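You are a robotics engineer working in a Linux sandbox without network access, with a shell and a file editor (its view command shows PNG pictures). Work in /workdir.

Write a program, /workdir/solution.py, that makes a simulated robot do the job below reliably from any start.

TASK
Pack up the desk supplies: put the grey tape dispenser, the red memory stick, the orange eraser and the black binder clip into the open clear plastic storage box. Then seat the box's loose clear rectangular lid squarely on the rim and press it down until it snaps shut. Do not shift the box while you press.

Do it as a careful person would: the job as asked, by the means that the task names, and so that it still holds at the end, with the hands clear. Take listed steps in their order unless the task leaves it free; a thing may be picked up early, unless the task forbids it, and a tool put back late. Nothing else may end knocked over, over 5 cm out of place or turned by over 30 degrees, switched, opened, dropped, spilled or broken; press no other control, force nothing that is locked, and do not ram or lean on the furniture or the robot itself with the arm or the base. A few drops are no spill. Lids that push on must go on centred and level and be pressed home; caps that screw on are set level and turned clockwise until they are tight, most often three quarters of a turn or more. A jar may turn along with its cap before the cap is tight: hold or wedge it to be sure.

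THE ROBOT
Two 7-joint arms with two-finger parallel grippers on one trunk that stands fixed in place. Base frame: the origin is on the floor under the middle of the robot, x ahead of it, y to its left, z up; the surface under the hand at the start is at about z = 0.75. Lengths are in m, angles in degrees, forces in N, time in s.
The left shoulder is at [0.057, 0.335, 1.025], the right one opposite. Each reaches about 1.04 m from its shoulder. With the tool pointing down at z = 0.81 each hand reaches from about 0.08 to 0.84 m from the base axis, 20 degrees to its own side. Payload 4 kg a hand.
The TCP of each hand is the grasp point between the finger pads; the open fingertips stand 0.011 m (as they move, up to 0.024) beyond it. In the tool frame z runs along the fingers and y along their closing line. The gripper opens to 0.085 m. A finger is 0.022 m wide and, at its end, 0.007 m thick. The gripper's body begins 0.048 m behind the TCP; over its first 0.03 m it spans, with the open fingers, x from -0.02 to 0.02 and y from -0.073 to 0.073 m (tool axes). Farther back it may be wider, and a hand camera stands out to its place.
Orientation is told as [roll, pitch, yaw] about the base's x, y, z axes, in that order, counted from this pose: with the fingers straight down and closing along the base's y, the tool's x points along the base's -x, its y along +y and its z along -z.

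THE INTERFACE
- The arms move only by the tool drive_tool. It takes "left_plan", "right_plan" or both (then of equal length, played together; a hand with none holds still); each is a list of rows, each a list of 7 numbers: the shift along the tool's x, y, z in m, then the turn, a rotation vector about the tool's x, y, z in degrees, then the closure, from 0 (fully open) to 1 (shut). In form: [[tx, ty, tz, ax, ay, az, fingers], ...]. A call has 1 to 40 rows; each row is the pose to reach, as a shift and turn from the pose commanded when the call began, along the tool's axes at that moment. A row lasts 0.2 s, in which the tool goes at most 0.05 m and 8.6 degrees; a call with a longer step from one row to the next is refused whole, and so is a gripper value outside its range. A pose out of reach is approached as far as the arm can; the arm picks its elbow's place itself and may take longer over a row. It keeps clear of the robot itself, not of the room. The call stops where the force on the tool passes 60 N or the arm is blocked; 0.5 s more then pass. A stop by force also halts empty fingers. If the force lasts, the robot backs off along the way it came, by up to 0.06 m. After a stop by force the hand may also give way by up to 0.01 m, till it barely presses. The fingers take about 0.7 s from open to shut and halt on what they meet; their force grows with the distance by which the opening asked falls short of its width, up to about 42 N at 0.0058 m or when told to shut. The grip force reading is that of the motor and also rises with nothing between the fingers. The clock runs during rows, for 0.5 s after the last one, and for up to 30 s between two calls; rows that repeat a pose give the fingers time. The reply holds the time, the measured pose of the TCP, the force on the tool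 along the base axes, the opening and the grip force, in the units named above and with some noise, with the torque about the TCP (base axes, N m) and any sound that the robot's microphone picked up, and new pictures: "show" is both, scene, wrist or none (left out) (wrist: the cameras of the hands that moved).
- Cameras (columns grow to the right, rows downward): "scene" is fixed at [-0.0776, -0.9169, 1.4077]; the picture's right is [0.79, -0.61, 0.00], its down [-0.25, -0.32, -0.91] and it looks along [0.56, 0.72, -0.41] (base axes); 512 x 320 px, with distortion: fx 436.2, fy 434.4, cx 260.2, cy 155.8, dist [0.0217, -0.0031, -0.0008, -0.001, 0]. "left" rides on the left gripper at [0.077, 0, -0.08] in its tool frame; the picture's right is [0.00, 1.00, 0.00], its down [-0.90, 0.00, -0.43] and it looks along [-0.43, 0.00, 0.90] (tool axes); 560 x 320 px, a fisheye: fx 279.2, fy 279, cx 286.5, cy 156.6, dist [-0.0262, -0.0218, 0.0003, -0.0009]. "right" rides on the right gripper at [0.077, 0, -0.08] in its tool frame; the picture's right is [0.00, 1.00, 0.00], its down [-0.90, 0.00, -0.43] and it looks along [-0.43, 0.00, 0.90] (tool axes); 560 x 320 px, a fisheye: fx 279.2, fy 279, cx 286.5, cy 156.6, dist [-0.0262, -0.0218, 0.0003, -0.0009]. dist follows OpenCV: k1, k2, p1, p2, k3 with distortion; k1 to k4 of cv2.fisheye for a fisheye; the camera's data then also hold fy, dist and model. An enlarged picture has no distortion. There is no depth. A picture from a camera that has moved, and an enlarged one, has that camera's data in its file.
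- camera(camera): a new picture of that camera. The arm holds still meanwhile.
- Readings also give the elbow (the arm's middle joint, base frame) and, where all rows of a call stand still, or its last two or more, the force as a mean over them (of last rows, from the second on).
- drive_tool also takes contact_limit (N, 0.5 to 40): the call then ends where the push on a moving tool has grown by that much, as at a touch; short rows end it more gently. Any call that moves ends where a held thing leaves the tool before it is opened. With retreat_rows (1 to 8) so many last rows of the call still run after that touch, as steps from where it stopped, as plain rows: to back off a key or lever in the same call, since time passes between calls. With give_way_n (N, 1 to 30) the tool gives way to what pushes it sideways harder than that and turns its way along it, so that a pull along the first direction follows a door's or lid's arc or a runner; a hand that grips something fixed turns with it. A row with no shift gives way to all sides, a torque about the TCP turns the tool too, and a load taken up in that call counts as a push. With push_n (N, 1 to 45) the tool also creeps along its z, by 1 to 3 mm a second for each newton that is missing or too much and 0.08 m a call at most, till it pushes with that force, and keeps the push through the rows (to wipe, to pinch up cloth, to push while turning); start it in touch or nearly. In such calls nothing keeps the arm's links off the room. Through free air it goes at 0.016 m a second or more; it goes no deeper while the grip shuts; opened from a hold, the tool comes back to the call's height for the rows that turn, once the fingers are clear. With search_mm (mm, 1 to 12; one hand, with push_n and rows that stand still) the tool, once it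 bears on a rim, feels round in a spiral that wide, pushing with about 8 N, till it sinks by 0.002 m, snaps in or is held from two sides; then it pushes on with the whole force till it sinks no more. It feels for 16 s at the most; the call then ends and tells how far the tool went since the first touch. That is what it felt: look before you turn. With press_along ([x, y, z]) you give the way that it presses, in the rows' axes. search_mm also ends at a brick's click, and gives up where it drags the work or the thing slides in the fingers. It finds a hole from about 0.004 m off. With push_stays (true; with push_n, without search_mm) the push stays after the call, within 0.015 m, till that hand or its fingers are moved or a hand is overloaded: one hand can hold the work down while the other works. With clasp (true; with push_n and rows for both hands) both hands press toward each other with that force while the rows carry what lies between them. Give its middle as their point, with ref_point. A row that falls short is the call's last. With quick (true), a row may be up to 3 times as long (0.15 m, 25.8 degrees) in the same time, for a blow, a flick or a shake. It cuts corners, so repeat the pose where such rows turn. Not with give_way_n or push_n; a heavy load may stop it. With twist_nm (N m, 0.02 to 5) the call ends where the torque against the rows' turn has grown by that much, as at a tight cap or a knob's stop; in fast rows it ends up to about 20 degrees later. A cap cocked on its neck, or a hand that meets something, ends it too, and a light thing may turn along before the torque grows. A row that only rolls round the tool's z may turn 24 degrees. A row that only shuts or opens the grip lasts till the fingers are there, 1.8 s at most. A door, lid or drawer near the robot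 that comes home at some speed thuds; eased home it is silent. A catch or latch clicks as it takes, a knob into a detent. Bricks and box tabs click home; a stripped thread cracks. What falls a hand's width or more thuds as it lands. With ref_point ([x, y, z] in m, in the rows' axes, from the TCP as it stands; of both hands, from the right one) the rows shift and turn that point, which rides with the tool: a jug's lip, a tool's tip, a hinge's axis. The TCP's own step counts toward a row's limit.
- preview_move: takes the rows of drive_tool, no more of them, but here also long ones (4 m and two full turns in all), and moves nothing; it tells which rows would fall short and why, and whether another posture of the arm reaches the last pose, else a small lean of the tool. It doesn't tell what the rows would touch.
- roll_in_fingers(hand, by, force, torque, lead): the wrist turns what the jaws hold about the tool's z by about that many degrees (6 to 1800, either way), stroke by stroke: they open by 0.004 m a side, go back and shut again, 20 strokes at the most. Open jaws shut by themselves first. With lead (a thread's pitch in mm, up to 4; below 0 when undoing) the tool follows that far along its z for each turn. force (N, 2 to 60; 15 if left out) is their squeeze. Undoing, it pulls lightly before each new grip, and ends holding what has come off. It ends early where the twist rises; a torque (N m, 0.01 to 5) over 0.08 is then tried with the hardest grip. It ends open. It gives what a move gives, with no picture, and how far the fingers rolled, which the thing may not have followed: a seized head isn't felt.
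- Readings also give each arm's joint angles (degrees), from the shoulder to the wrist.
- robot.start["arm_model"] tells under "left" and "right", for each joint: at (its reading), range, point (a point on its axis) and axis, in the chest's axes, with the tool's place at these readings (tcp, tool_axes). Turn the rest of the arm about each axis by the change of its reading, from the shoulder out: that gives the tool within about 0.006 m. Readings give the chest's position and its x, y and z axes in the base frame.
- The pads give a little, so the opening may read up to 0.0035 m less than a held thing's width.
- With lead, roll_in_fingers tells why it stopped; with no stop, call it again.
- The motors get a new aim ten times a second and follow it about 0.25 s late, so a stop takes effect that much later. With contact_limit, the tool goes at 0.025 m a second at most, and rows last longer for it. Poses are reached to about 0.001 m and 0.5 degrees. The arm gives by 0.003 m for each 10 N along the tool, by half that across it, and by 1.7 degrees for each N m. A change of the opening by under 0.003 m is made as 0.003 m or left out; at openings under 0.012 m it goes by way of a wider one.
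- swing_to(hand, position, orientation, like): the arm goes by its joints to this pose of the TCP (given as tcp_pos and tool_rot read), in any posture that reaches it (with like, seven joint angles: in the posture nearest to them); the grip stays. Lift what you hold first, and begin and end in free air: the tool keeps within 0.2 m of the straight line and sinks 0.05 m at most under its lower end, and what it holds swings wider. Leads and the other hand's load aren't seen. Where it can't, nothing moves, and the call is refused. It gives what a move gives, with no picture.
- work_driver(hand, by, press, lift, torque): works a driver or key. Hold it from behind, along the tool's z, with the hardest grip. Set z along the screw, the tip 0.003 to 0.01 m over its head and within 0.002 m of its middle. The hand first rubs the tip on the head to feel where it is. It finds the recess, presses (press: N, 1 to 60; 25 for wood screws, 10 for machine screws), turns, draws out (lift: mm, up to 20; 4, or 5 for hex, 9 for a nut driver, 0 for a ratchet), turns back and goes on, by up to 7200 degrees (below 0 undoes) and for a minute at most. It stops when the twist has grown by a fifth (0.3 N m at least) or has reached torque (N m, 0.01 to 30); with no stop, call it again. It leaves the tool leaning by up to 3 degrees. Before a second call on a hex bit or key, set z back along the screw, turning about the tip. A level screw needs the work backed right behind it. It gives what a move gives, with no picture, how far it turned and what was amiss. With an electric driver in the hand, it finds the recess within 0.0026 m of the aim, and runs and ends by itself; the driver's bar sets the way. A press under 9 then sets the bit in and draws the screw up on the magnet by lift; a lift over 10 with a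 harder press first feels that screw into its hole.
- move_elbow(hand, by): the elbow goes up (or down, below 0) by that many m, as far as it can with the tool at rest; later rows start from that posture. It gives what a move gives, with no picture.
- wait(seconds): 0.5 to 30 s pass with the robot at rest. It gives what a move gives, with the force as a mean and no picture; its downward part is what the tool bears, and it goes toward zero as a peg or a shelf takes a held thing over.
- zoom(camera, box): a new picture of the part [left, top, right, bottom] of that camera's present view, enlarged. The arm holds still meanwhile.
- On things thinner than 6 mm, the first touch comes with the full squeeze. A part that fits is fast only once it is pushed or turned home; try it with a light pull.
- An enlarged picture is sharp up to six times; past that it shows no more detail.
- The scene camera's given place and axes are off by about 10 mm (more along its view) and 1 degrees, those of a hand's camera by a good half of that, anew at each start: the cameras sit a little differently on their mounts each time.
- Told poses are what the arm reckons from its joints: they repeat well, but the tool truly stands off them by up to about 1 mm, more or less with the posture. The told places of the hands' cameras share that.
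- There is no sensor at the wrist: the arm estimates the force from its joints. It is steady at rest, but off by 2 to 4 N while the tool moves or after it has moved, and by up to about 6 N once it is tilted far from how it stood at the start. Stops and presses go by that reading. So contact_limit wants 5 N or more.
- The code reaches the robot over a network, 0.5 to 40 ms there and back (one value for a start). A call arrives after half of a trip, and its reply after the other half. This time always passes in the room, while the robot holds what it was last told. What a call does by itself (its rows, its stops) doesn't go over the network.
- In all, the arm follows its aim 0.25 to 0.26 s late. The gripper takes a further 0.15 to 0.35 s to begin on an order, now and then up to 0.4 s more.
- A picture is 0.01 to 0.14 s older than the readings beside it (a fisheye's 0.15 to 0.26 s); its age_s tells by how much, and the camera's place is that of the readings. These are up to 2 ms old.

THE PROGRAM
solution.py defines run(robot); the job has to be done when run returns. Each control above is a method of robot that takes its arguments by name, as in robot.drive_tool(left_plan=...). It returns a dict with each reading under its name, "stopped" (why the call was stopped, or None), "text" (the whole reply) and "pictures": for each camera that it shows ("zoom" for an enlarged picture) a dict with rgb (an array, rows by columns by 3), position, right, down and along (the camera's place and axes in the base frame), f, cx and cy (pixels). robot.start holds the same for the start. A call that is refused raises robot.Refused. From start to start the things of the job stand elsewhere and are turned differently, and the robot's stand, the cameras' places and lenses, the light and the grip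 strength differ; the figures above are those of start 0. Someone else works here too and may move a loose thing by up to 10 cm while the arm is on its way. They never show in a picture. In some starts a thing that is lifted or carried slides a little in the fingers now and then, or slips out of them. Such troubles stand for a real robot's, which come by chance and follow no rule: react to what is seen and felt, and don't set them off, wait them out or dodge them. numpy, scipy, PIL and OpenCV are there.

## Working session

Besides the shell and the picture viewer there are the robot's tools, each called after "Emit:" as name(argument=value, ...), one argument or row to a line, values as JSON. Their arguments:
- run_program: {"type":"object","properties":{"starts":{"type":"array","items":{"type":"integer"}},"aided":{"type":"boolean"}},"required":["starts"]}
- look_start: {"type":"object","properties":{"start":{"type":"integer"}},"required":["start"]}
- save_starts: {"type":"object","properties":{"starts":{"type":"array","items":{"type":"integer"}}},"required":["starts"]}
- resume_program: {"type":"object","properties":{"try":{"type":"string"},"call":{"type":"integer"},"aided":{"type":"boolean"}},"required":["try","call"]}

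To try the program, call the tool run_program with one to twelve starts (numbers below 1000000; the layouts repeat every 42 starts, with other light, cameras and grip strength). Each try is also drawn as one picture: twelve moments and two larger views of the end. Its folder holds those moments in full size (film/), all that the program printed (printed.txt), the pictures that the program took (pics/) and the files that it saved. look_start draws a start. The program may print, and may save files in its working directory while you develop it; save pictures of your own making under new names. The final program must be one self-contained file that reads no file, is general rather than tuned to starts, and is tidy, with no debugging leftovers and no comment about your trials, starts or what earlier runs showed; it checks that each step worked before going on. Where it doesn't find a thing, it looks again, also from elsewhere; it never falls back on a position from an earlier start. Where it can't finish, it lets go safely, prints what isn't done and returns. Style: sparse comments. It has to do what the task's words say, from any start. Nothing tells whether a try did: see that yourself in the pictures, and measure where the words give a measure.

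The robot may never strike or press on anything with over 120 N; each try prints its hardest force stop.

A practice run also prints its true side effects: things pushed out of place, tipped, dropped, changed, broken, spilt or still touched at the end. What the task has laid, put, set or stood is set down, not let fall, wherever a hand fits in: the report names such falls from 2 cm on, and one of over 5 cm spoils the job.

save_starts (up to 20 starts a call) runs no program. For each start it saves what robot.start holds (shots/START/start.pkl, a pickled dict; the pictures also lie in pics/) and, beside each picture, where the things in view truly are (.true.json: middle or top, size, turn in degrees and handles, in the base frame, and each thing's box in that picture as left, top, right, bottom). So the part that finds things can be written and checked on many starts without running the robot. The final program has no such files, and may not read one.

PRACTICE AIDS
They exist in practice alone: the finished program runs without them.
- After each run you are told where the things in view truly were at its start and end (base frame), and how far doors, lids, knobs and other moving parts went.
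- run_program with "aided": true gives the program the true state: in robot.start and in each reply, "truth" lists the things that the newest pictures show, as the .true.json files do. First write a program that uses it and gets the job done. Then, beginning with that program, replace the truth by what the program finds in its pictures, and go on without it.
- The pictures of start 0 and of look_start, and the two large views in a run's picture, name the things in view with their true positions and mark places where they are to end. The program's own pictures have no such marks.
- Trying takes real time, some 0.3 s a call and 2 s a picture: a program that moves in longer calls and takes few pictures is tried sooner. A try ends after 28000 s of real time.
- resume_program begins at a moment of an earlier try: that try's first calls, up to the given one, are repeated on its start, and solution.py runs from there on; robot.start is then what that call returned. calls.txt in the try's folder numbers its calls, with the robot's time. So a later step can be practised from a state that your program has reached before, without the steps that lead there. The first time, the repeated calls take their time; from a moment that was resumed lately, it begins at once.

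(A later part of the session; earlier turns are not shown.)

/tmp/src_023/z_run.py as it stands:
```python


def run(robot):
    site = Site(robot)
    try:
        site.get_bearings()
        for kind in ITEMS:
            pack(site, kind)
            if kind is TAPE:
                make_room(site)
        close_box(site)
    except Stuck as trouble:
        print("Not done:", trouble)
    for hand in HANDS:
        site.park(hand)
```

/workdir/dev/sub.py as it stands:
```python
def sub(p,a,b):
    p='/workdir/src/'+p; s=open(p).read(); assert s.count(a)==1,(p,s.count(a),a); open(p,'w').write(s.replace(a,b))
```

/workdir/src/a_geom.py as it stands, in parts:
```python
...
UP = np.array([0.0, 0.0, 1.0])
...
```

```bash
cd /workdir; cat src/a_geom.py src/b_motion.py src/c_things.py src/e_plan.py
```

```text
"""Packs four desk supplies into the storage box and snaps its lid shut.

Everything is found with the hand cameras. Each supply is gripped, set down in the box and looked for there;
the lid is carried between both hands, squared on the rim by touch and pressed until the snap is heard."""
from collections import namedtuple
from itertools import product

import cv2
import numpy as np
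from scipy import ndimage
from scipy.optimize import least_squares
from scipy.spatial.transform import Rotation

DESK = 0.750
UP = np.array([0.0, 0.0, 1.0])
DOWN_POSE = np.diag([-1.0, 1.0, -1.0])
HANDS = ("left", "right")
SIDE = {"left": 1, "right": -1}
SHOULDER = {"left": np.array([0.057, 0.335, 1.025]), "right": np.array([0.057, -0.335, 1.025])}
UPPER_ARM, FOREARM, HAND_LENGTH = 0.421, 0.314, 0.310
CAMERA_AT = np.array([0.077, 0.0, -0.08])
CAMERA_PITCH = 25.5
READY_JOINTS = (0, 20, 0, 70, 0, 60, 0)
FULL_OPENING, PAD_HALF_WIDTH = 0.085, 0.011


# ---------------------------------------------------------------- geometry

def wrap(angle, period=360):
    return (angle + period / 2) % period - period / 2


def turn(vector):
    return Rotation.from_rotvec(vector, degrees=True).as_matrix()


def turn_z(angle):
    return turn(np.multiply.outer(angle, UP))


def heading(angle):
    a = np.radians(angle)
    return np.stack([np.cos(a), np.sin(a), np.zeros_like(a)], -1)


def bearing(vector):
    return np.degrees(np.arctan2(vector[..., 1], vector[..., 0]))


def point(xy, z):
    return np.array([xy[0], xy[1], z])


def leaning(lean, toward):
    """The turn that swings downward fingers by `lean` toward the bearing `toward`."""
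    return turn(-np.asarray(lean)[..., None] * heading(np.asarray(toward) + 90.0))


def attitude(facing, lean=0.0, toward=0.0):
    """Tool axes with the camera on the side `facing` and the fingers leaning."""
    return leaning(lean, toward) @ turn_z(np.asarray(facing) + 180.0) @ DOWN_POSE


def from_rpy(rpy):
    return Rotation.from_euler("xyz", rpy, degrees=True).as_matrix() @ DOWN_POSE


def to_rpy(axes):
    return Rotation.from_matrix(axes @ DOWN_POSE).as_euler("xyz", degrees=True)


def tilt_and_facing(hand, place, axes):
    """Splits tool axes into a tilt vector and a facing unwrapped about the arm's bearing."""
    normal = np.cross(-UP, axes[:, 2])
    sine = np.linalg.norm(normal)
    tilt = normal / max(sine, 1e-9) * np.degrees(np.arctan2(sine, -axes[2, 2]))
    arm = bearing(place - HAND_LENGTH * axes[:, 2] - SHOULDER[hand])
    return tilt, arm + wrap(bearing(turn(-tilt) @ axes[:, 0]) - arm)


def reach_margin(hand, place, axes, stretch=0.715):
    """How comfortably (m, below 0: not at all) the arm takes these poses with its elbow up."""
    fingers = axes[..., 2]
    wrist = place - HAND_LENGTH * fingers - SHOULDER[hand]
    span = np.linalg.norm(wrist, axis=-1)
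    along = wrist / span[..., None]
    rise = UP - along * along[..., 2:]
    rise /= np.linalg.norm(rise, axis=-1, keepdims=True)
    cosine = np.clip((UPPER_ARM ** 2 + span ** 2 - FOREARM ** 2) / (2 * UPPER_ARM * span), -1, 1)[..., None]
    forearm = wrist - UPPER_ARM * (cosine * along + np.sqrt(1 - cosine ** 2) * rise)
    forearm /= np.linalg.norm(forearm, axis=-1, keepdims=True)

    def angle(a, b):
        size = np.linalg.norm(a, axis=-1) * np.linalg.norm(b, axis=-1) + 1e-9
        return np.degrees(np.arccos(np.clip((a * b).sum(-1) / size, -1, 1)))

    hinge = np.cross(forearm, fingers)
    bend = angle(forearm, fingers)
    twist = angle(hinge, np.cross(UP, along))
    roll = angle(hinge, -axes[..., 1])
    slack = np.minimum.reduce([bend - 15, 108 - bend, 115 - twist, 148 - roll])
    return np.minimum.reduce([stretch - span, span - 0.33, slack * 0.002])



# ---------------------------------------------------------------- arms

def between(hand, start, end, step=0.045, spin=8.0, rows=None):
    """Evenly spaced poses up to `end`; the turn never goes round behind the wrist."""
    (tilt0, facing0), (tilt1, facing1) = tilt_and_facing(hand, *start), tilt_and_facing(hand, *end)
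    sweep = np.hypot(np.linalg.norm(tilt1 - tilt0), facing1 - facing0) * 1.1
    rows = rows or int(max(np.linalg.norm(end[0] - start[0]) / step, sweep / spin)) + 1
    t = np.arange(1, rows + 1)[:, None] / rows
    axes = turn(tilt0 + (tilt1 - tilt0) * t) @ attitude(facing0 + (facing1 - facing0) * t[:, 0])
    return list(zip(start[0] + (end[0] - start[0]) * t, axes))


class Arms:
    """Cartesian moves in the base frame on top of the robot's relative rows."""

    def __init__(self, robot):
        self.robot = robot
        self.reply = robot.start
        self.closure = {hand: 0.0 for hand in HANDS}
        self.aim = {hand: self.pose(hand) for hand in HANDS}
        self.snapped = self.lost = False

    def pose(self, hand):
        return np.array(self.reply[hand + "_tcp_pos"]), from_rpy(self.reply[hand + "_tool_rot"])

    def width(self, hand):
        return self.reply[hand + "_width"]

    def force(self, hand):
        return np.array(self.reply[hand + "_ft_force"])

    def holds(self, hand):
        return not self.lost and self.width(hand) > (1 - self.closure[hand]) * FULL_OPENING + 0.002

    def rows(self, hand, poses):
        start, start_axes = self.aim[hand]
        return [[*map(float, start_axes.T @ (place - start)),
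                 *map(float, Rotation.from_matrix(start_axes.T @ axes).as_rotvec(degrees=True)),
                 float(self.closure[hand])] for place, axes in poses]

    def order(self, control, **arguments):
        """Calls a control; False if the robot refused, stopped or fell short."""
        try:
            self.reply = control(**arguments)
        except self.robot.Refused as refusal:
            print("Refused:", refusal)
            return False
        self.snapped |= "snap" in self.reply["text"]
        self.lost |= "left the tool" in self.reply["text"]
        return not self.reply["stopped"] and "out of reach" not in self.reply["text"]

    def play(self, paths, rest=0, **options):
        """Plays the hands' paths together; False if they didn't get to the end."""
        paths = {hand: poses + poses[-1:] * rest for hand, poses in paths.items()}
        count = len(next(iter(paths.values())))
        size = 40 if count <= 40 else 30
        for first in range(0, count, size):
            parts = {hand: poses[first:first + size] for hand, poses in paths.items()}
            plans = {hand + "_plan": self.rows(hand, poses) for hand, poses in parts.items()}
            halted = not self.order(self.robot.drive_tool, **plans, **options)
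            for hand, poses in parts.items():
                self.aim[hand] = self.pose(hand) if halted else poses[-1]
            if halted:
                return False
        return True

    def move(self, hand, place, axes=None, step=0.045, **options):
        end = place, self.aim[hand][1] if axes is None else axes
        return self.play({hand: between(hand, self.aim[hand], end, step)}, **options)

    def move_both(self, poses, step=0.045, **options):
        rows = max(len(between(hand, self.aim[hand], pose, step)) for hand, pose in poses.items())
        return self.play({hand: between(hand, self.aim[hand], pose, rows=rows) for hand, pose in poses.items()}, **options)

    def set_fingers(self, hand, width):
        self.closure[hand] = 1 - width / FULL_OPENING
        self.play({hand: [self.aim[hand]]}, rest=1)

    def swing(self, hand, place, axes):
        arrived = self.order(self.robot.swing_to, hand=hand, position=[float(v) for v in place],
                             orientation=[float(v) for v in to_rpy(axes)], like=list(READY_JOINTS))
        self.aim[hand] = self.pose(hand)
        return arrived

# ---------------------------------------------------------------- things and the hand's shape

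class Thing:
    """A rounded block standing on a level surface; `yaw` is the bearing of its length."""

    def __init__(self, name, size, corner=0.0, xy=(0.0, 0.0), yaw=0.0, foot=DESK):
        self.name, self.size, self.corner = name, np.array(size), corner
        self.xy, self.yaw, self.foot = np.array(xy[:2], float), float(yaw), foot

    def at(self, xy, yaw, foot=None):
        return Thing(self.name, self.size, self.corner, xy, yaw, self.foot if foot is None else foot)

    @property
    def top(self):
        return self.foot + self.size[2]

    @property
    def centre(self):
        return point(self.xy, self.foot + self.size[2] / 2)

    def outside(self, points):
        """Signed distance from the footprint."""
        c, s = np.cos(np.radians(self.yaw)).item(), np.sin(np.radians(self.yaw)).item()
        x, y = points[..., 0] - float(self.xy[0]), points[..., 1] - float(self.xy[1])
        u = abs(c * x + s * y) - float(self.size[0] / 2 - self.corner)
        v = abs(c * y - s * x) - float(self.size[1] / 2 - self.corner)
        return np.sqrt(np.maximum(u, 0) ** 2 + np.maximum(v, 0) ** 2) + np.minimum(np.maximum(u, v), 0) - self.corner

    def gap(self, points):
        return np.maximum(self.outside(points), points[..., 2] - float(self.top))

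    def outline(self, spacing):
        """Points round the footprint, from its middle and unturned, with their outward normals."""
        half = self.size[:2] / 2 - self.corner
        points, normals = [], []
        for side in range(4):
            normal, along = heading(90.0 * side), heading(90.0 * side + 90)
            out, run = half[side % 2], half[1 - side % 2]
            for t in np.linspace(-run, run, int(2 * run / spacing) + 2):
                points.append((out + self.corner) * normal + t * along)
                normals.append(normal)
            for angle in np.linspace(0, 90, int(1.57 * self.corner / spacing) + 2)[1:-1]:
                normals.append(heading(90.0 * side + angle))
                points.append(out * normal + run * along + self.corner * normals[-1])
        return np.array(points), np.array(normals)

    def shell(self, spacing=0.02):
        ring = self.outline(spacing)[0]
        return np.vstack([ring - UP * self.size[2] / 2, ring + UP * self.size[2] / 2])


BOX = Thing("storage box", (0.228, 0.154, 0.102), 0.022)
LID = Thing("lid", (0.236, 0.162, 0.010), 0.026)
TAPE = Thing("tape dispenser", (0.150, 0.058, 0.072), 0.004)
STICK = Thing("memory stick", (0.065, 0.019, 0.011))
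ERASER = Thing("eraser", (0.062, 0.022, 0.012))
CLIP = Thing("binder clip", (0.053, 0.032, 0.017))
BOX_WALL, BOX_TAPER, BOX_FLOOR = 0.003, 0.005, DESK + 0.004


def blocks(item):
    """The item's shape; the dispenser is a low base with a cutter, a hump and a roll on it."""
    if item.name != TAPE.name:
        return [item]
    return [Thing(item.name, size, 0.003, item.centre + ahead * heading(item.yaw), item.yaw, item.foot)
            for ahead, size in ((0.0, (0.150, 0.058, 0.037)), (-0.063, (0.024, 0.058, 0.060)),
                                (0.034, (0.056, 0.058, 0.054)), (-0.004, (0.130, 0.022, 0.072)))]


def finger_angle(width):
    return np.arccos((width / 2 - 0.0057) / 0.0575) - 0.8716


def fingertip(width):
    """How far the fingertips stand beyond the TCP."""
    angle = finger_angle(width)
    return 0.037 * np.sin(angle) + 0.044 * np.cos(angle) - 0.033


def hand_parts(width):
    """The gripper's fingers, links and camera as convex point sets in the tool frame."""
    angle, tip, pad = finger_angle(width), fingertip(width), width / 2
    knee = (pad + 0.0255, tip - 0.051)
    crank = (0.0306 + 0.0315 * np.cos(angle) + 0.0038 * np.sin(angle),
             0.0315 * np.sin(angle) - 0.0038 * np.cos(angle) - 0.0835)
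    chains = [[(0.011, pad, tip - 0.037), (0.011, pad, tip), (0.011, pad + 0.007, tip), (0.009, pad + 0.0135, tip - 0.009),
               (0.011, pad + 0.0135, tip - 0.037)],
              [(0.0195, pad + 0.006, tip - 0.039), (0.015, knee[0] + 0.005, knee[1] + 0.005),
               (0.015, knee[0] + 0.0065, knee[1]), (0.015, crank[0] + 0.0065, crank[1]),
               (0.015, crank[0] + 0.004, crank[1] - 0.006), (0.02, 0.03, -0.092), (0.02, 0.015, -0.075),
               (0.0195, pad, tip - 0.045)]]
    parts = []
    for chain in map(np.array, chains):
        edge = np.vstack([np.linspace(a, b, int(np.linalg.norm(b - a) / 0.011) + 1, endpoint=False)
                          for a, b in zip(chain, np.roll(chain, -1, 0))])
        parts += [np.vstack([edge * (1, side, 1), edge * (-1, side, 1)]) for side in (1, -1)]
    for xs, ys, zs in (((-0.02, 0.02), (-0.03, 0, 0.03), (-0.049, -0.06, -0.072)),
                       ((0.064, 0.081, 0.098), (-0.014, 0.014), (-0.084, -0.1, -0.116)),
                       ((-0.054, -0.04), (-0.015, 0.015), (-0.085, -0.103, -0.121)),
                       ((0.045, 0.079), (-0.046, 0, 0.046), (-0.137, -0.168))):
        parts.append(np.array([(x, y, z) for x in xs for y in ys for z in zs]))
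    rings = ((0.03, -0.083), (0.0375, -0.095), (0.0375, -0.11), (0.0375, -0.125), (0.046, -0.14), (0.046, -0.17))
    parts.append(np.vstack([radius * heading(np.arange(0.0, 360, 30)) + UP * z for radius, z in rings]))
    return parts


def hand_points(width):
    return np.vstack(hand_parts(width))


# ---------------------------------------------------------------- planning a pick and a put

TRAVEL_FLOOR = BOX.top + 0.025

# The width between the pads, their turn from the item's sides, their places along it and the fingertips' height.
Grip = namedtuple("Grip", "width turn spots height")
GRIPS = {TAPE.name: [Grip(0.058, 0, (0.0, 0.0), 0.014)],
         STICK.name: [Grip(0.019, 0, (-0.020, 0.008), 0.0015)],
         ERASER.name: [Grip(0.022, 0, (-0.017, 0.017), 0.0015), Grip(0.062, 90, (0.0, 0.0), 0.0015)],
         CLIP.name: [Grip(0.032, 0, (-0.017, -0.016), 0.0015)]}
ROLL_GRIP = Grip(0.019, 0, (0.022, 0.036), 0.056)
ROOMY = 0.012
STRETCH = 0.730
RANDOM = np.random.default_rng(0)
RESTING_SPOT = {hand: np.array([0.48, 0.47 * SIDE[hand], DESK]) for hand in HANDS}


def maximise(rate, low, high):
    """Climbs from many random rows of parameters at once, with ever fewer climbers and shorter steps."""
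    low, high = np.array(low, float), np.array(high, float)
    rows = RANDOM.uniform(low, high, (8000, len(low)))
    scores = rate(rows)
    for stage, count in enumerate((128, 128, 96, 64, 48, 32, 24, 16, 12, 8, 4, 2, 1)):
        shape = count, 900 // count, len(low)
        steps = (high - low) * 0.12 * 0.83 ** stage * RANDOM.normal(size=shape) * (RANDOM.random(shape) < 0.4)
        steps[:, 0] = 0
        trials = np.clip(rows[np.argsort(-scores)[:count], None] + steps, low, high)
        rated = rate(trials.reshape(-1, len(low))).reshape(count, -1)
        rows, scores = trials[np.arange(count), rated.argmax(1)], rated.max(1)
    return rows[0]


def posed(points, place, axes):
    return points.astype(np.float32) @ np.swapaxes(axes, 1, 2).astype(np.float32) + place[:, None].astype(np.float32)


def headroom(points, place, axes, clutter):
    """How far a hand with these points stays, in each pose, from all that stands on the desk."""
    points = posed(points, place, axes)
    return np.minimum.reduce([points[..., 2] - TRAVEL_FLOOR] + [thing.gap(points) - 0.02 for thing in clutter]).min(1)


def route(hand, start, end, points, clutter):
    """Poses through the free air, straight if that suits the arm, else by a detour."""
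    place, axes = between(hand, start, end, rows=2)[0]
    arm = bearing(place - SHOULDER[hand])
    routes = []
    for rise, pull, lean in product((0, 0.03, 0.08), (0, 0.08), (0, 20)):
        via = place + rise * UP - pull * heading(arm), leaning(lean, arm) @ axes
        poses = between(hand, start, via) + between(hand, via, end)
        along = [np.array(part) for part in zip(*poses)]
        room = np.minimum(headroom(points, *along, clutter) + 0.004, reach_margin(hand, *along, STRETCH) + 0.002)
        routes.append((0.03 * (rise + pull) + 0.0001 * lean - np.minimum(room, 0).sum(), poses))
    return min(routes, key=lambda option: option[0])[1]


def viewpoint(hand, target, distance, facing, points, clutter):
    """The free tool pose whose camera looks at the target most steeply, from at least this distance.

    `facing` is the wished-for turn of the camera's side from the arm's bearing."""
    arm = bearing(target - SHOULDER[hand])
    tilt, side = (v.ravel() for v in np.meshgrid(np.arange(-21.0, 46.0, 3.0), np.arange(-90.0, 91.0, 10.0)))
    swing = leaning(tilt, arm)
    axes = swing @ attitude(arm + side, CAMERA_PITCH, arm + side)
    options = []
    for extra in (0.0, 0.03, 0.07, 0.14):
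        place = target + (distance + extra) * (swing @ UP) - axes @ CAMERA_AT
        room = np.minimum(reach_margin(hand, place, axes, 0.705), headroom(points, place, axes, clutter))
        cost = np.where(room > 0, abs(tilt) + 0.6 * abs(side - facing) + 300 * extra, np.inf)
        options.append((cost.min(), place[cost.argmin()], axes[cost.argmin()]))
    cost, *pose = min(options, key=lambda option: option[0])
    if np.isinf(cost):
        return viewpoint(hand, target + 0.25 * (RESTING_SPOT[hand] - target), distance + 0.03, facing, points, clutter)
    return pose


def way_out(axes, blend, rise):
    """The shift that backs the hand out by `rise` in height, between upright and along the fingers."""
    return (UP + blend[:, None] * (axes[:, :, 2] / np.minimum(axes[:, 2:, 2], -0.3) - UP)) * rise


def room_in_box(box, points):
    depth = float(box.top) - points[..., 2]
    return np.maximum(-box.outside(points) - BOX_WALL - depth * (BOX_TAPER / float(box.size[2])), -depth)


def clearance(points, back, things, box=None):
    """The least gap to the things and to the box's walls from inside, while the points back out."""
    room = np.ones(len(points))
    for share in (0.0, 0.15, 0.3, 0.5, 0.75):
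        moved = points + (share * back[:, None]).astype(np.float32)
        for thing in things:
            if share * (TRAVEL_FLOOR - DESK) < thing.size[2]:
                room = np.minimum(room, thing.gap(moved).min(1))
        if box:
            room = np.minimum(room, room_in_box(box, moved).min(1))
    return room


def reach_in_and_out(hand, place, axes, back):
    return np.minimum(reach_margin(hand, place, axes, STRETCH), reach_margin(hand, place + back, axes, STRETCH)) + 0.002


def shunned(failed, place, axes):
    """A penalty for tool poses like those that have failed."""
    return sum(0.012 * (np.linalg.norm(place - spot, axis=-1) < 0.03)
               * np.clip(5 * (axes * turned).sum((-1, -2)) - 14, 0, 1) for spot, turned in failed)


def worth(margins):
    margins = np.minimum(margins, ROOMY)
    least = margins.min(0)
    return least + 3 * np.minimum(least - 0.004, 0) + 0.2 * margins.sum(0)


class Goal:
    """Where an item may be set down: inside `area` (with walls, if it is the box), clear of `neighbours`."""

    def __init__(self, area, neighbours, cost):
        self.area, self.neighbours, self.cost = area, neighbours, cost
        self.walled = area.name == BOX.name
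        self.floor = BOX_FLOOR if self.walled else DESK


class Transfer:
    """One way for one hand to grip an item, and the search for its best poses."""

    PICK, PUT = slice(0, 5), slice(5, 12)

    def __init__(self, hand, item, grip, obstacles, failed, walls=None):
        self.hand, self.item, self.grip, self.failed, self.walls = hand, item, grip, failed, walls
        self.obstacles = [thing for thing in obstacles if thing.outside(item.centre) < 0.2]
        self.heavy = item.name == TAPE.name
        self.width, self.sag = grip.width, 0.0
        self.opening, self.release = self.width + (0.014 if walls else 0.020), self.width + 0.009
        first, last = grip.spots
        pitch, tilt = (32, 20) if self.heavy else (42, 28)
        self.low = [0, -pitch, -8, first, 0, -0.45, -0.45, -180, -tilt, -tilt, 0, -0.03]
        self.high = [1, pitch, 8, last, 1, 0.45, 0.45, 180, tilt, tilt, 1, 0.0 if self.heavy else 0.017]

    def pick_poses(self, rows):
        """Tool poses at the item, the ways out, and how the item will sit in the tool frame."""
        flip, pitch, roll, spot, blend = rows.T
        item, tip = self.item, fingertip(self.width)
        facing = item.yaw + self.grip.turn + 180 * (flip > 0.5)
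        level = attitude(facing, pitch, facing)
        axes = leaning(roll, facing + 90) @ level
        bite = min(0.014, 0.4 * (item.size[2] - self.grip.height))
        place = item.centre + spot[:, None] * heading(item.yaw) - axes[:, :, 2] * (tip - bite)
        place += 0.009 * np.sin(np.radians(pitch))[:, None] * heading(facing)
        lowest = tip * axes[:, 2, 2] - PAD_HALF_WIDTH * abs(axes[:, 2, 0]) - (self.opening / 2 + 0.005) * abs(axes[:, 2, 1])
        place[:, 2] = item.foot + self.grip.height - lowest
        offset = np.einsum("nji,nj->ni", level, item.centre - place) * (1, 0, 1)
        hold = offset, np.swapaxes(level, 1, 2) @ turn_z(item.yaw)
        return place, axes, way_out(axes, blend, TRAVEL_FLOOR - item.foot), hold

    def put_poses(self, rows, hold, goal):
        """Tool poses with the item just down, the ways out, and the item's middle and axes there."""
        u, v, yaw, tilt_x, tilt_y, blend, hover = rows.T
        area, (offset, held_axes) = goal.area, hold
        item_axes = turn(np.stack([tilt_x, tilt_y, 0 * yaw], -1)) @ turn_z(area.yaw + yaw)
        axes = item_axes @ np.swapaxes(held_axes, 1, 2)
        centre = area.centre + np.stack([u, v, 0 * u], -1) * area.size @ turn_z(area.yaw).T
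        to_centre = (axes @ offset[..., None])[..., 0]
        finger_low = (to_centre[:, 2] - fingertip(self.width) * axes[:, 2, 2] + PAD_HALF_WIDTH * abs(axes[:, 2, 0])
                      + (self.release / 2 + 0.007) * abs(axes[:, 2, 1]))
        centre[:, 2] = goal.floor + np.maximum(abs(item_axes[:, 2]) @ self.item.size / 2, finger_low) + np.maximum(hover, 0)
        return centre - to_centre, axes, way_out(axes, blend, TRAVEL_FLOOR - goal.floor), centre, item_axes

    def pick_room(self, place, axes, back):
        item, points = self.item, posed(hand_points(self.opening), place, axes)
        room = points[..., 2].min(1) - item.foot + ROOMY
        if self.heavy and not self.walls:
            room = np.minimum(room, blocks(item)[-1].gap(points).min(1) + 0.004)
        return np.minimum(room, clearance(points, back, self.obstacles, self.walls))

    def put_room(self, place, axes, back, shell, goal):
        points = np.concatenate([posed(hand_points(self.release), place, axes), shell], 1)
        return clearance(points, back, goal.neighbours, goal.area if goal.walled else None)

    def rate(self, rows, goal):
        """The rows' scores, and their least margins of reach and room."""
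        *pick, hold = self.pick_poses(rows[:, self.PICK])
        *put, centre, item_axes = self.put_poses(rows[:, self.PUT], hold, goal)
        shell = posed(self.item.shell(), centre, item_axes)
        margins = np.full((4, len(rows)), ROOMY)
        margins[:2] = reach_in_and_out(self.hand, *pick), reach_in_and_out(self.hand, *put)
        if goal.walled:
            margins[2] = room_in_box(goal.area, shell).min(1)
        hopeful = margins.min(0) > -0.01
        margins[2:, ~hopeful] -= 0.1
        margins[2, hopeful] = self.put_room(*(part[hopeful] for part in put), shell[hopeful], goal)
        margins[3, hopeful] = self.pick_room(*(part[hopeful] for part in pick))
        _, pitch, roll, spot, blend = rows[:, self.PICK].T
        awkward_pick = (0.00004 * abs(pitch) + 0.0007 * abs(roll) + 0.003 * blend + 0.007 * (self.grip.turn > 0)
                        + 0.06 * abs(spot - np.mean(self.grip.spots)) + shunned(self.failed, *pick[:2]))
        drop, hover = centre[:, 2] - goal.floor - self.item.size[2] / 2, np.maximum(rows[:, -1], 0)
        awkward_put = ((0.6 if self.heavy else 0.3) * drop + 2 * np.maximum(drop - 0.014, 0) + 0.7 * hover
                       + goal.cost(shell) + 0.5 * shunned(self.failed, *put[:2]))
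        return worth(margins) - awkward_pick - awkward_put, margins.min(0)

    def solve(self, goal):
        self.goal, self.row = goal, maximise(lambda rows: self.rate(rows, goal)[0], self.low, self.high)[None]
        self.score, self.margin = (float(value[0]) for value in self.rate(self.row, goal))
        *pick, self.hold = self.pick_poses(self.row[:, self.PICK])
        self.pick = [part[0] for part in pick]
        *self.put, centre, item_axes = (part[0] for part in self.put_poses(self.row[:, self.PUT], self.hold, goal))
        self.outcome = self.item.at(centre, bearing(item_axes[:, 0]), goal.floor)
        return self


def best_transfer(item, goal, obstacles, failed):
    options = [Transfer(hand, item, grip, obstacles, failed) for hand in HANDS for grip in GRIPS[item.name]
               if SIDE[hand] * item.xy[1] > -0.2]
    return max((option.solve(goal) for option in options), key=lambda option: option.score)


class Shift(Transfer):
    """Moving the packed dispenser to a wall by its roll; a hand that holds its body is too wide to get there."""

    LIFT = 0.007 * UP

    def __init__(self, hand, item, box, obstacles):
        super().__init__(hand, item, ROLL_GRIP, obstacles, [], box)
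        yaw = 180 * round(wrap(item.yaw - box.yaw) / 180)
        self.low[7:10], self.high[7:10] = (yaw - 4, -8, -8), (yaw + 4, 8, 8)
```

```bash
cd /workdir; cat src/h_pack.py src/z_run.py; cat dev/build.py
```

```text
# ---------------------------------------------------------------- packing

GUARD = 10.0
LIGHT_SQUEEZE = 0.004
HIGHEST_RELEASE = 0.022
SAG, SAG_FORCE = 0.03, 5.0


def others(site, kind):
    return [item for name, item in site.items.items() if name != kind.name]


def obstacles(site, item):
    return [site.box, *site.clutter, *others(site, item)] + [site.lid] * int(item.foot < site.lid.top)


def box_axes(box):
    """The box's length and width as directions that point away from the robot."""
    return [way * np.sign(way @ (box.centre - SHOULDER["right"])) for way in heading(box.yaw + np.array([0.0, 90.0]))]


def box_goal(site, kind):
    packed = [part for item in others(site, kind) if site.in_box(item) for part in blocks(item)]
    along, across = box_axes(site.box)

    def askew_or_far(shell):
        return 0.1 * (np.ptp(shell @ across, axis=1) - TAPE.size[1]) + 0.1 * (shell.mean(1) - site.box.centre) @ along

    return Goal(site.box, site.clutter + packed, askew_or_far if kind.name == TAPE.name else lambda shell: 0.0)


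def corner_goal(site, side):
    along, across = box_axes(site.box)
    away = 0.5 * along - 2 * side * across
    return Goal(site.box, site.clutter, lambda shell: (shell.mean(1) - site.box.centre) @ away + 0.003 * side)


def desk_goal(site, item):
    """A free patch of desk that both hands reach, with the item's length pointing away from the robot."""
    around = obstacles(site, item) + [site.lid]
    spots = grid((site.front_edge + 0.15, 0.0), (0.1, 0.16), 0.01, DESK).reshape(-1, 3)
    room = np.minimum.reduce([thing.outside(spots) for thing in around])
    spot = spots[(np.minimum(room, 0.09) - 0.1 * abs(spots[:, 1] + 0.05) - 0.05 * spots[:, 0]).argmax()]
    return Goal(Thing("desk", (0.03, 0.03, 0.0), xy=spot), around, lambda shell: 0.1 * np.ptp(shell[..., 1], axis=1))


def choose_transfer(site, item, may_detour=True):
    """Straight into the box, or by way of a free spot if the item lies badly for that."""
    around, goal = obstacles(site, item), box_goal(site, item)
    plan = best_transfer(item, goal, around, site.failed)
    note('plan', item.name, plan.hand, plan.grip.turn, plan.score, plan.margin, plan.row[0].round(2))
    if may_detour and (plan.margin < 0.003 or (plan.score < 0.002 and not plan.heavy)):
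        aside = best_transfer(item, desk_goal(site, item), around, site.failed)
        onward = best_transfer(aside.outcome, goal, around, site.failed)
        note('aside', aside.hand, aside.score, aside.margin, aside.outcome.xy, 'onward', onward.hand, onward.score, onward.margin)
        if min(aside.score + 0.006, onward.score) > plan.score + 0.004:
            return aside
    return plan


def still_there(view, item):
    if np.isnan(view.sample(grid(item.xy, item.size[:2] / 2 + 0.005, 0.004, item.top, item.yaw))).mean() > 0.05:
        note('hidden', item.name)
        return True
    found = find_item(view, item, item.xy, 0.07, 0.001)
    note('pre-grasp', *(found[0] if found else ()))
    return any(apart(seen, item) < 0.012 for seen, _ in found)


def back_out(site, plan, poses, opening):
    place, axes, back = poses
    site.arms.set_fingers(plan.hand, opening)
    site.load[plan.hand] = EMPTY
    site.arms.move(plan.hand, place + back, axes, step=0.02)


def take(site, plan, wary):
    """Closes the fingers on the item; False, with the hand clear again, if they didn't get it."""
    arms, hand = site.arms, plan.hand
    place, axes, back = plan.pick
    site.make_way(hand)
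    arms.closure[hand] = 0.0
    if not site.travel(hand, place + back, axes) or (wary and not still_there(site.snap(hand), plan.item)):
        return False
    arms.set_fingers(hand, plan.opening)
    arms.move(hand, place, axes, step=0.01, contact_limit=GUARD)
    if arms.pose(hand)[0][2] < place[2] + 0.003:
        arms.set_fingers(hand, 0.0)
        note('gripped', arms.width(hand), plan.width, plan.item)
        caught = min(plan.width, *plan.item.size) - 0.004 < arms.width(hand) < plan.width + 0.005
        if caught and (not wary or lies_as_seen(site.snap(hand), plan.item)):
            note('in hand', plan.item.name, 0, *plan.item.xy, plan.item.yaw, plan.item.foot, wary)
            if not plan.heavy:
                arms.set_fingers(hand, arms.width(hand) - LIGHT_SQUEEZE)
                note('eased', arms.width(hand), arms.reply[hand + '_grasp_force'])
            site.load[hand], arms.lost = posed(plan.item.shell(), *plan.hold)[0], False
            return True
        note('NOT TAKEN', plan.item.name, caught, *plan.item.xy, plan.item.yaw, plan.item.foot)
    back_out(site, plan, plan.pick, plan.opening)
    return False


def haul(site, plan, above, axes):
    """The level part of the way. If the dispenser slips down onto the rim, that is felt and it is carried higher."""
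    arms, hand = site.arms, plan.hand
    if not plan.heavy:
        return site.travel(hand, above, axes)
    if not plan.sag:
        if site.travel(hand, above, axes, contact_limit=SAG_FORCE):
            return True
        note('SAG', arms.force(hand), arms.pose(hand)[0], above)
        plan.sag = SAG
        arms.move(hand, arms.aim[hand][0] + SAG * UP, step=0.01)
    if arms.holds(hand):
        site.travel(hand, above + SAG * UP, axes)
    return arms.holds(hand) and np.linalg.norm(arms.pose(hand)[0] - above - SAG * UP) < 0.012


def carry(site, plan, start, end, watch_box=False):
    """Takes the held item from one place to the other and lets go; False if it didn't arrive."""
    arms, hand = site.arms, plan.hand
    place, axes, back = end
    arms.move(hand, start[0] + start[2], start[1], step=0.02)
    if not (arms.holds(hand) and haul(site, plan, place + back, axes)):
        return False
    if watch_box and has_moved(site.snap(hand), site.box):
        return False
    arms.move(hand, place + 0.001 * UP, axes, step=0.01, contact_limit=GUARD)
    note('put', arms.pose(hand)[0][2] - place[2], arms.width(hand), arms.force(hand), plan.outcome)
    if not arms.holds(hand) or arms.pose(hand)[0][2] > place[2] + plan.sag + HIGHEST_RELEASE:
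        arms.move(hand, place + back + plan.sag * UP, step=0.02)
        return False
    back_out(site, plan, end, plan.release)
    return True


def transfer(site, plan, wary):
    """Moves the item that is in the hand; if that fails, it goes back to where it was taken."""
    arms, hand = site.arms, plan.hand
    if carry(site, plan, plan.pick, plan.put, wary and plan.goal.walled):
        site.items[plan.item.name] = plan.outcome
        return True
    if not (arms.holds(hand) and carry(site, plan, (*arms.aim[hand], np.zeros(3)), plan.pick)):
        site.items[plan.item.name] = plan.item.at(arms.pose(hand)[0], plan.item.yaw)
        set_down(site, hand)
    site.locate_box()
    return False


def set_down(site, hand):
    """Lowers whatever the hand still holds onto what lies under it, and opens."""
    arms, place = site.arms, site.arms.pose(hand)[0]
    if arms.holds(hand):
        arms.move(hand, point(place, DESK + 0.02), step=0.01, contact_limit=GUARD)
        arms.set_fingers(hand, arms.width(hand) + 0.01)
        arms.move(hand, place, step=0.02)
    site.load[hand] = EMPTY


def pack(site, kind):
    """Puts the item into the box and looks whether it is there.

    The glances on the way can be dazzled, so they are left out once two close looks have agreed."""
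    released, before = False, None
    for attempt in range(8):
        item = site.locate_item(kind, afield=not released)
        if item is None or site.in_box(item):
            return released or item is not None
        plan = choose_transfer(site, item, attempt < 5)
        wary, before = before is None or apart(item, before) > 0.006, item
        taken = take(site, plan, wary)
        moved = taken and transfer(site, plan, wary)
        if not moved:
            site.failed.append((plan.put if taken else plan.pick)[:2])
        released = moved and plan.goal.walled
    return released


def make_room(site):
    """Eases the packed dispenser into a corner, which leaves the small things a strip of floor."""
    arms = site.arms
    for _ in range(3):
        item, across = site.items[TAPE.name], box_axes(site.box)[1]
        options = [Shift(hand, item, site.box, site.clutter).solve(corner_goal(site, side))
                   for hand, side in product(HANDS, (-1, 1))]
        plan = max(options, key=lambda option: option.score)
        now, then = (abs((pose.centre - site.box.centre) @ across) for pose in (item, plan.outcome))
        note('room', item, now, then, plan.hand, plan.margin, plan.row[0].round(2))
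        if plan.margin < 0 or then < now + 0.008:
            return
        if take(site, plan, False):
            hand, (start, _, _), (end, axes, _) = plan.hand, plan.pick, plan.put
            if arms.move(hand, start + Shift.LIFT, step=0.004) and arms.move(hand, end + Shift.LIFT, axes, step=0.008):
                arms.move(hand, end, step=0.003, contact_limit=GUARD)
            back_out(site, plan, (*arms.pose(hand), plan.put[2]), plan.release)
        if site.locate_item(TAPE, afield=False) is None:
            return


def run(robot):
    site, unpacked, shut = Site(robot), list(ITEMS), False
    try:
        site.get_bearings()
        for kind in ITEMS * 2:
            if kind in unpacked and pack(site, kind):
                unpacked.remove(kind)
                if kind is TAPE:
                    make_room(site)
        if not all(site.in_box(site.items[kind.name]) for kind in unpacked if kind.name in site.items):
            raise Stuck("the box stays open while something lies outside it")
        close_box(site)
        shut = True
    except Stuck as trouble:
        print("Stopped:", trouble)
    for hand in HANDS:
        site.park(hand)
    undone = [f"pack the {kind.name}" for kind in unpacked] + ["close the box"] * (not shut)
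    print("Not done: " + ", ".join(undone) if undone else "The box is packed and shut.")
import sys,os,re
src=''.join(open('/workdir/src/'+f).read() for f in sorted(os.listdir('/workdir/src')) if f.endswith('.py'))
if sys.argv[1]=='final':
    src=''.join(l for l in src.splitlines(True) if not re.match(r'\s*note\(',l))
else:
    src+=open('/workdir/dev/debug.py').read()
    for f in sys.argv[2:]: src+=open(f).read()
src=re.sub(r'\n+(# -{20})',r'\n\n\n\1',src)
compile(src,'solution.py','exec')
open('/workdir/solution.py','w').write(src); print(len(src.splitlines()),'lines')
```

```bash
cd /workdir; cp -r src src_bak053; PYTHONPATH=dev python -c "
from sub import sub
sub('e_plan.py','LIFT = 0.007 * UP','LIFT = 0.012 * UP')
"; grep -n LIFT src/e_plan.py; python dev/build.py dev; cat dev/room.py
```

```text
222:    LIFT = 0.012 * UP
1726 lines
import glob,re,numpy as np
rows=[]
for f in sorted(glob.glob('/workdir/runs/0[345]*/log.txt')):
    if f.split('/')[3]<'037': continue
    L=open(f).read().split('\n')
    for i,l in enumerate(L):
        m=re.search(r'room <tape d (\S+),(\S+),.*?> (\S+) (\S+) (\w+) (\S+) \[(.*)\]',l)
        if not m or 'gripped' not in ''.join(L[i+1:i+3]) or 'tape' not in L[i+1]: continue
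        seg=[]
        for k in L[i+1:]:
            if 'close look' in k: break
            seg.append(k)
        T=[re.search(r'TRUE tape dispenser \[(\S+), (\S+), (\S+)\] \S+ tilt (\S+) \[(\S+),',k) for k in seg]; T=[t for t in T if t]
        r=m[7].split()
        rows.append((float(m[3]),f.split('/')[3][:12],m[4],m[5][0],m[6],r[1],r[2],r[3],' '.join(f'{t[5][2:]}/{t[4]}' for t in T[:3]),'BOX' if any('TRUE storage' in k for k in seg) else ''))
print(len(rows))
for r in sorted(rows):
    if r[-1] or r[0]>0.014 or abs(float(r[6]))>3: print(*r)
import collections
print(collections.Counter(r[8][:3] for r in rows), collections.Counter(r[3] for r in rows))
```

Emit:
run_program(
  starts=[153,195,229,187],
  aided=true,
)

```text
start 153: the program ran to its end; ended at 344 s after 151 calls; force stops 0; side effects: none; picture: runs/054_start153/film.png
truly, at the start (base frame, m): tape dispenser middle [0.692, -0.273, 0.786], turned 124.0 degrees; storage box middle [0.807, -0.024, 0.801], turned 102.0 degrees; memory stick middle [0.511, 0.202, 0.755], turned 144.0 degrees; eraser middle [0.525, -0.245, 0.756], turned 88.0 degrees; binder clip middle [0.57, 0.407, 0.758], turned -79.0 degrees
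truly, at the end (base frame, m): tape dispenser middle [0.845, -0.043, 0.79], turned 102.0 degrees; storage box middle [0.809, -0.022, 0.801], turned 102.0 degrees; memory stick middle [0.774, -0.019, 0.759], turned -163.0 degrees; eraser middle [0.771, 0.05, 0.76], turned 8.0 degrees; binder clip middle [0.772, 0.012, 0.762], turned 105.0 degrees; clear report folder cover flap middle [0.643, -0.626, 0.754], turned to -0.0 degrees (shut 0.0, open 180.0); report folder middle [0.643, -0.627, 0.753], turned 90.0 degrees
truly, parts that move: clear report folder cover flap turns from 0 (shut) to 180 (open) degrees: -0 at the start, -0 to -0 on the way, -0 at the end; stapler arm turns from -22 (shut) to 0 (open) degrees: -22 at the start, -22 to -22 on the way, -22 at the end; clip box lid turns from 0 (shut) to 150 (open) degrees: -0 at the start, -0 to -0 on the way, -0 at the end
The box is packed and shut.
calls 151 pics 41 cpu 21

start 195: the program ran to its end; ended at 329 s after 149 calls; force stops 0; side effects: none; picture: runs/054_start195/film.png
truly, at the start (base frame, m): tape dispenser middle [0.692, -0.273, 0.786], turned 124.0 degrees; storage box middle [0.807, -0.024, 0.801], turned 102.0 degrees; memory stick middle [0.511, 0.202, 0.755], turned 144.0 degrees; eraser middle [0.525, -0.245, 0.756], turned 88.0 degrees; binder clip middle [0.57, 0.407, 0.758], turned -79.0 degrees
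truly, at the end (base frame, m): tape dispenser middle [0.844, -0.043, 0.79], turned 103.0 degrees; storage box middle [0.805, -0.025, 0.801], turned 102.0 degrees; memory stick middle [0.77, -0.024, 0.759], turned -169.0 degrees; eraser middle [0.778, 0.049, 0.76], turned 168.0 degrees; binder clip middle [0.791, -0.089, 0.762], turned 118.0 degrees; clear report folder cover flap middle [0.643, -0.626, 0.754], turned to -0.0 degrees (shut 0.0, open 180.0); report folder middle [0.643, -0.627, 0.753], turned 90.0 degrees
truly, parts that move: clear report folder cover flap turns from 0 (shut) to 180 (open) degrees: -0 at the start, -0 to -0 on the way, -0 at the end; stapler arm turns from -22 (shut) to 0 (open) degrees: -22 at the start, -22 to -22 on the way, -22 at the end; clip box lid turns from 0 (shut) to 150 (open) degrees: -0 at the start, -0 to -0 on the way, -0 at the end
The box is packed and shut.
calls 149 pics 42 cpu 18

start 229: the program ran to its end; ended at 451 s after 185 calls; force stops 0; side effects: none; picture: runs/054_start229/film.png
truly, at the start (base frame, m): tape dispenser middle [0.701, -0.395, 0.786], turned 19.0 degrees; storage box middle [0.801, -0.068, 0.801], turned 130.0 degrees; memory stick middle [0.559, 0.313, 0.755], turned -133.0 degrees; eraser middle [0.505, -0.062, 0.756], turned 41.0 degrees; binder clip middle [0.559, 0.436, 0.758], turned -44.0 degrees
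truly, at the end (base frame, m): tape dispenser middle [0.755, -0.075, 0.79], turned -51.0 degrees; storage box middle [0.794, -0.067, 0.801], turned 129.0 degrees; memory stick middle [0.818, -0.048, 0.759], turned 36.0 degrees; eraser middle [0.866, -0.094, 0.76], turned -54.0 degrees; binder clip middle [0.788, -0.004, 0.762], turned 124.0 degrees
truly, parts that move: stapler arm turns from -22 (shut) to 0 (open) degrees: -22 at the start, -22 to -22 on the way, -22 at the end; clip box lid turns from 0 (shut) to 150 (open) degrees: -0 at the start, -0 to -0 on the way, -0 at the end; clear report folder cover flap turns from 0 (shut) to 180 (open) degrees: -0 at the start, -0 to -0 on the way, -0 at the end; display book cover flap turns from 0 (shut) to 180 (open) degrees: -0 at the start, -0 to -0 on the way, -0 at the end
The box is packed and shut.
calls 185 pics 47 cpu 32

start 187: the program ran to its end; ended at 492 s after 210 calls; force stops 0; side effects: none; picture: runs/054_start187/film.png
truly, at the start (base frame, m): tape dispenser middle [0.701, -0.395, 0.786], turned 19.0 degrees; storage box middle [0.801, -0.068, 0.801], turned 130.0 degrees; memory stick middle [0.559, 0.313, 0.755], turned -133.0 degrees; eraser middle [0.505, -0.062, 0.756], turned 41.0 degrees; binder clip middle [0.559, 0.436, 0.758], turned -44.0 degrees
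truly, at the end (base frame, m): tape dispenser middle [0.755, -0.075, 0.79], turned -49.0 degrees; storage box middle [0.796, -0.069, 0.801], turned 130.0 degrees; memory stick middle [0.818, -0.044, 0.759], turned -135.0 degrees; eraser middle [0.869, -0.097, 0.76], turned -33.0 degrees; binder clip middle [0.857, -0.077, 0.771], turned 135.0 degrees
truly, parts that move: stapler arm turns from -22 (shut) to 0 (open) degrees: -22 at the start, -22 to -22 on the way, -22 at the end; clip box lid turns from 0 (shut) to 150 (open) degrees: -0 at the start, -0 to -0 on the way, -0 at the end; clear report folder cover flap turns from 0 (shut) to 180 (open) degrees: -0 at the start, -0 to -0 on the way, -0 at the end
The box is packed and shut.
calls 210 pics 47 cpu 27
```

```bash
cd /workdir; for r in 054_start153 054_start195 054_start229 054_start187; do echo == $r; grep -n -A14 " room <" runs/$r/log.txt | grep -E "room|TRUE|gripped" | cut -c1-200 | head -14; done
```

```text
== 054_start153
21:#43 t97 room <tape d 0.843,-0.043,102 err 1.5,1.1,0.0> 0.0315 0.0423 left -0.0021 [0.23 -32 -8 0.04 0.86 -0.13 0.27 0.94 1.75 -1.31 0.53 0]
25-#51 t116 gripped 0.0190 0.0190 <memory 0.513,0.201,144 err 1.9,-0.7,0.3>
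28-#54 t117    TRUE memory stick [0.526, 0.198, 0.883] 144 tilt 0 [0.877, 0.888]
29-#55 t119    TRUE memory stick [0.76, -0.002, 0.894] -162 tilt 25 [0.876, 0.913]
31-#57 t122    TRUE memory stick [0.771, -0.02, 0.772] -162 tilt 25 [0.754, 0.791]
33-#58 t127    TRUE memory stick [0.772, -0.02, 0.759] -162 tilt 0 [0.754, 0.765]
== 054_start195
28:#53 t116 room <tape d 0.844,-0.043,103 err -0.4,0.3,0.0> 0.0350 0.0442 left -0.0026 [0.13 -32 -8 0.03 0.64 -0.12 0.29 0.32 1.75 -2.29 0.05 -0.01]
32-#61 t135 gripped 0.0191 0.0190 <memory 0.511,0.201,144 err -0.2,-0.4,-0.6>
35-#64 t136    TRUE memory stick [0.509, 0.202, 0.883] 145 tilt 0 [0.878, 0.889]
36-#65 t138    TRUE memory stick [0.762, -0.003, 0.888] -166 tilt 18 [0.879, 0.898]
38-#67 t140    TRUE memory stick [0.769, -0.023, 0.766] -167 tilt 18 [0.757, 0.776]
40-#68 t146    TRUE memory stick [0.77, -0.024, 0.759] -169 tilt 0 [0.754, 0.765]
== 054_start229
22:#43 t100 room <tape d 0.798,-0.034,-51 err -0.7,1.5,1.0> 0.0240 0.0351 left 0.0041 [0.4 28.3 4.82 0.03 0.35 0.11 0.23 180 -2.95 -0.37 0.1 -0.02]
23-#48 t119 gripped 0.0196 0.0190 <tape d 0.798,-0.034,-51 err -0.7,1.5,1.0>
25-#49 t119    TRUE tape dispenser [0.8, -0.035, 0.794] -52 tilt 3 [0.754, 0.834]
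26-#50 t120    TRUE tape dispenser [0.754, -0.077, 0.804] -52 tilt 6 [0.759, 0.849]
27-#51 t122    TRUE tape dispenser [0.754, -0.075, 0.795] -51 tilt 4 [0.754, 0.837]
28-#51 t122    TRUE storage box [0.794, -0.069, 0.801] 129 tilt 0 [0.75, 0.852]
29-#52 t124    TRUE tape dispenser [0.755, -0.075, 0.79] -51 tilt 0 [0.754, 0.826]
33:#58 t138 room <tape d 0.753,-0.074,-51 err -1.6,1.3,0.0> 0.0351 0.0395 left 0.0018 [0.16 24.2 -3.33 0.02 0.85 0.11 0.26 180 -2.2 -3.87 0.07 -0.01]
37-#66 t161 gripped 0.0193 0.0190 <memory 0.558,0.314,-133 err 0.1,0.0,-0.8>
40-#69 t163    TRUE memory stick [0.562, 0.318, 0.882] -132 tilt 1 [0.877, 0.888]
41-#70 t165    TRUE memory stick [0.815, -0.046, 0.889] 36 tilt 28 [0.876, 0.901]
43-#72 t171    TRUE memory stick [0.817, -0.046, 0.767] 36 tilt 28 [0.755, 0.78]
45-#73 t176    TRUE memory stick [0.817, -0.048, 0.759] 36 tilt 0 [0.754, 0.765]
== 054_start187
29:#53 t115 room <tape d 0.800,-0.039,-50 err -0.4,1.0,1.0> 0.0230 0.0344 left 0.0041 [0.41 28.4 4.25 0.03 0.32 0.12 0.22 -179 -4.11 -2.37 0.08 -0.03]
30-#58 t133 gripped 0.0195 0.0190 <tape d 0.800,-0.039,-50 err -0.4,1.0,1.0>
32-#59 t133    TRUE tape dispenser [0.8, -0.039, 0.793] -50 tilt 3 [0.755, 0.831]
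33-#60 t134    TRUE tape dispenser [0.753, -0.073, 0.808] -50 tilt 5 [0.764, 0.851]
34-#61 t136    TRUE tape dispenser [0.753, -0.073, 0.797] -50 tilt 5 [0.754, 0.841]
35-#62 t138    TRUE tape dispenser [0.755, -0.075, 0.79] -49 tilt 0 [0.754, 0.826]
39:#68 t151 room <tape d 0.755,-0.074,-49 err -0.1,0.9,0.0> 0.0351 0.0406 left 0.0007 [0.28 24.9 -1.71 0.03 0.49 0.12 0.26 -180 -1.58 -3.9 0.16 -0.02]
43-#76 t172 gripped 0.0192 0.0190 <memory 0.561,0.314,-133 err 2.0,1.2,0.2>
46-#79 t174    TRUE memory stick [0.556, 0.31, 0.883] -133 tilt 0 [0.877, 0.888]
47-#80 t176    TRUE memory stick [0.804, -0.04, 0.888] -138 tilt 23 [0.878, 0.897]
49-#82 t178    TRUE memory stick [0.817, -0.046, 0.765] -137 tilt 23 [0.756, 0.775]
51-#83 t184    TRUE memory stick [0.82, -0.047, 0.759] -138 tilt 0 [0.754, 0.765]
```

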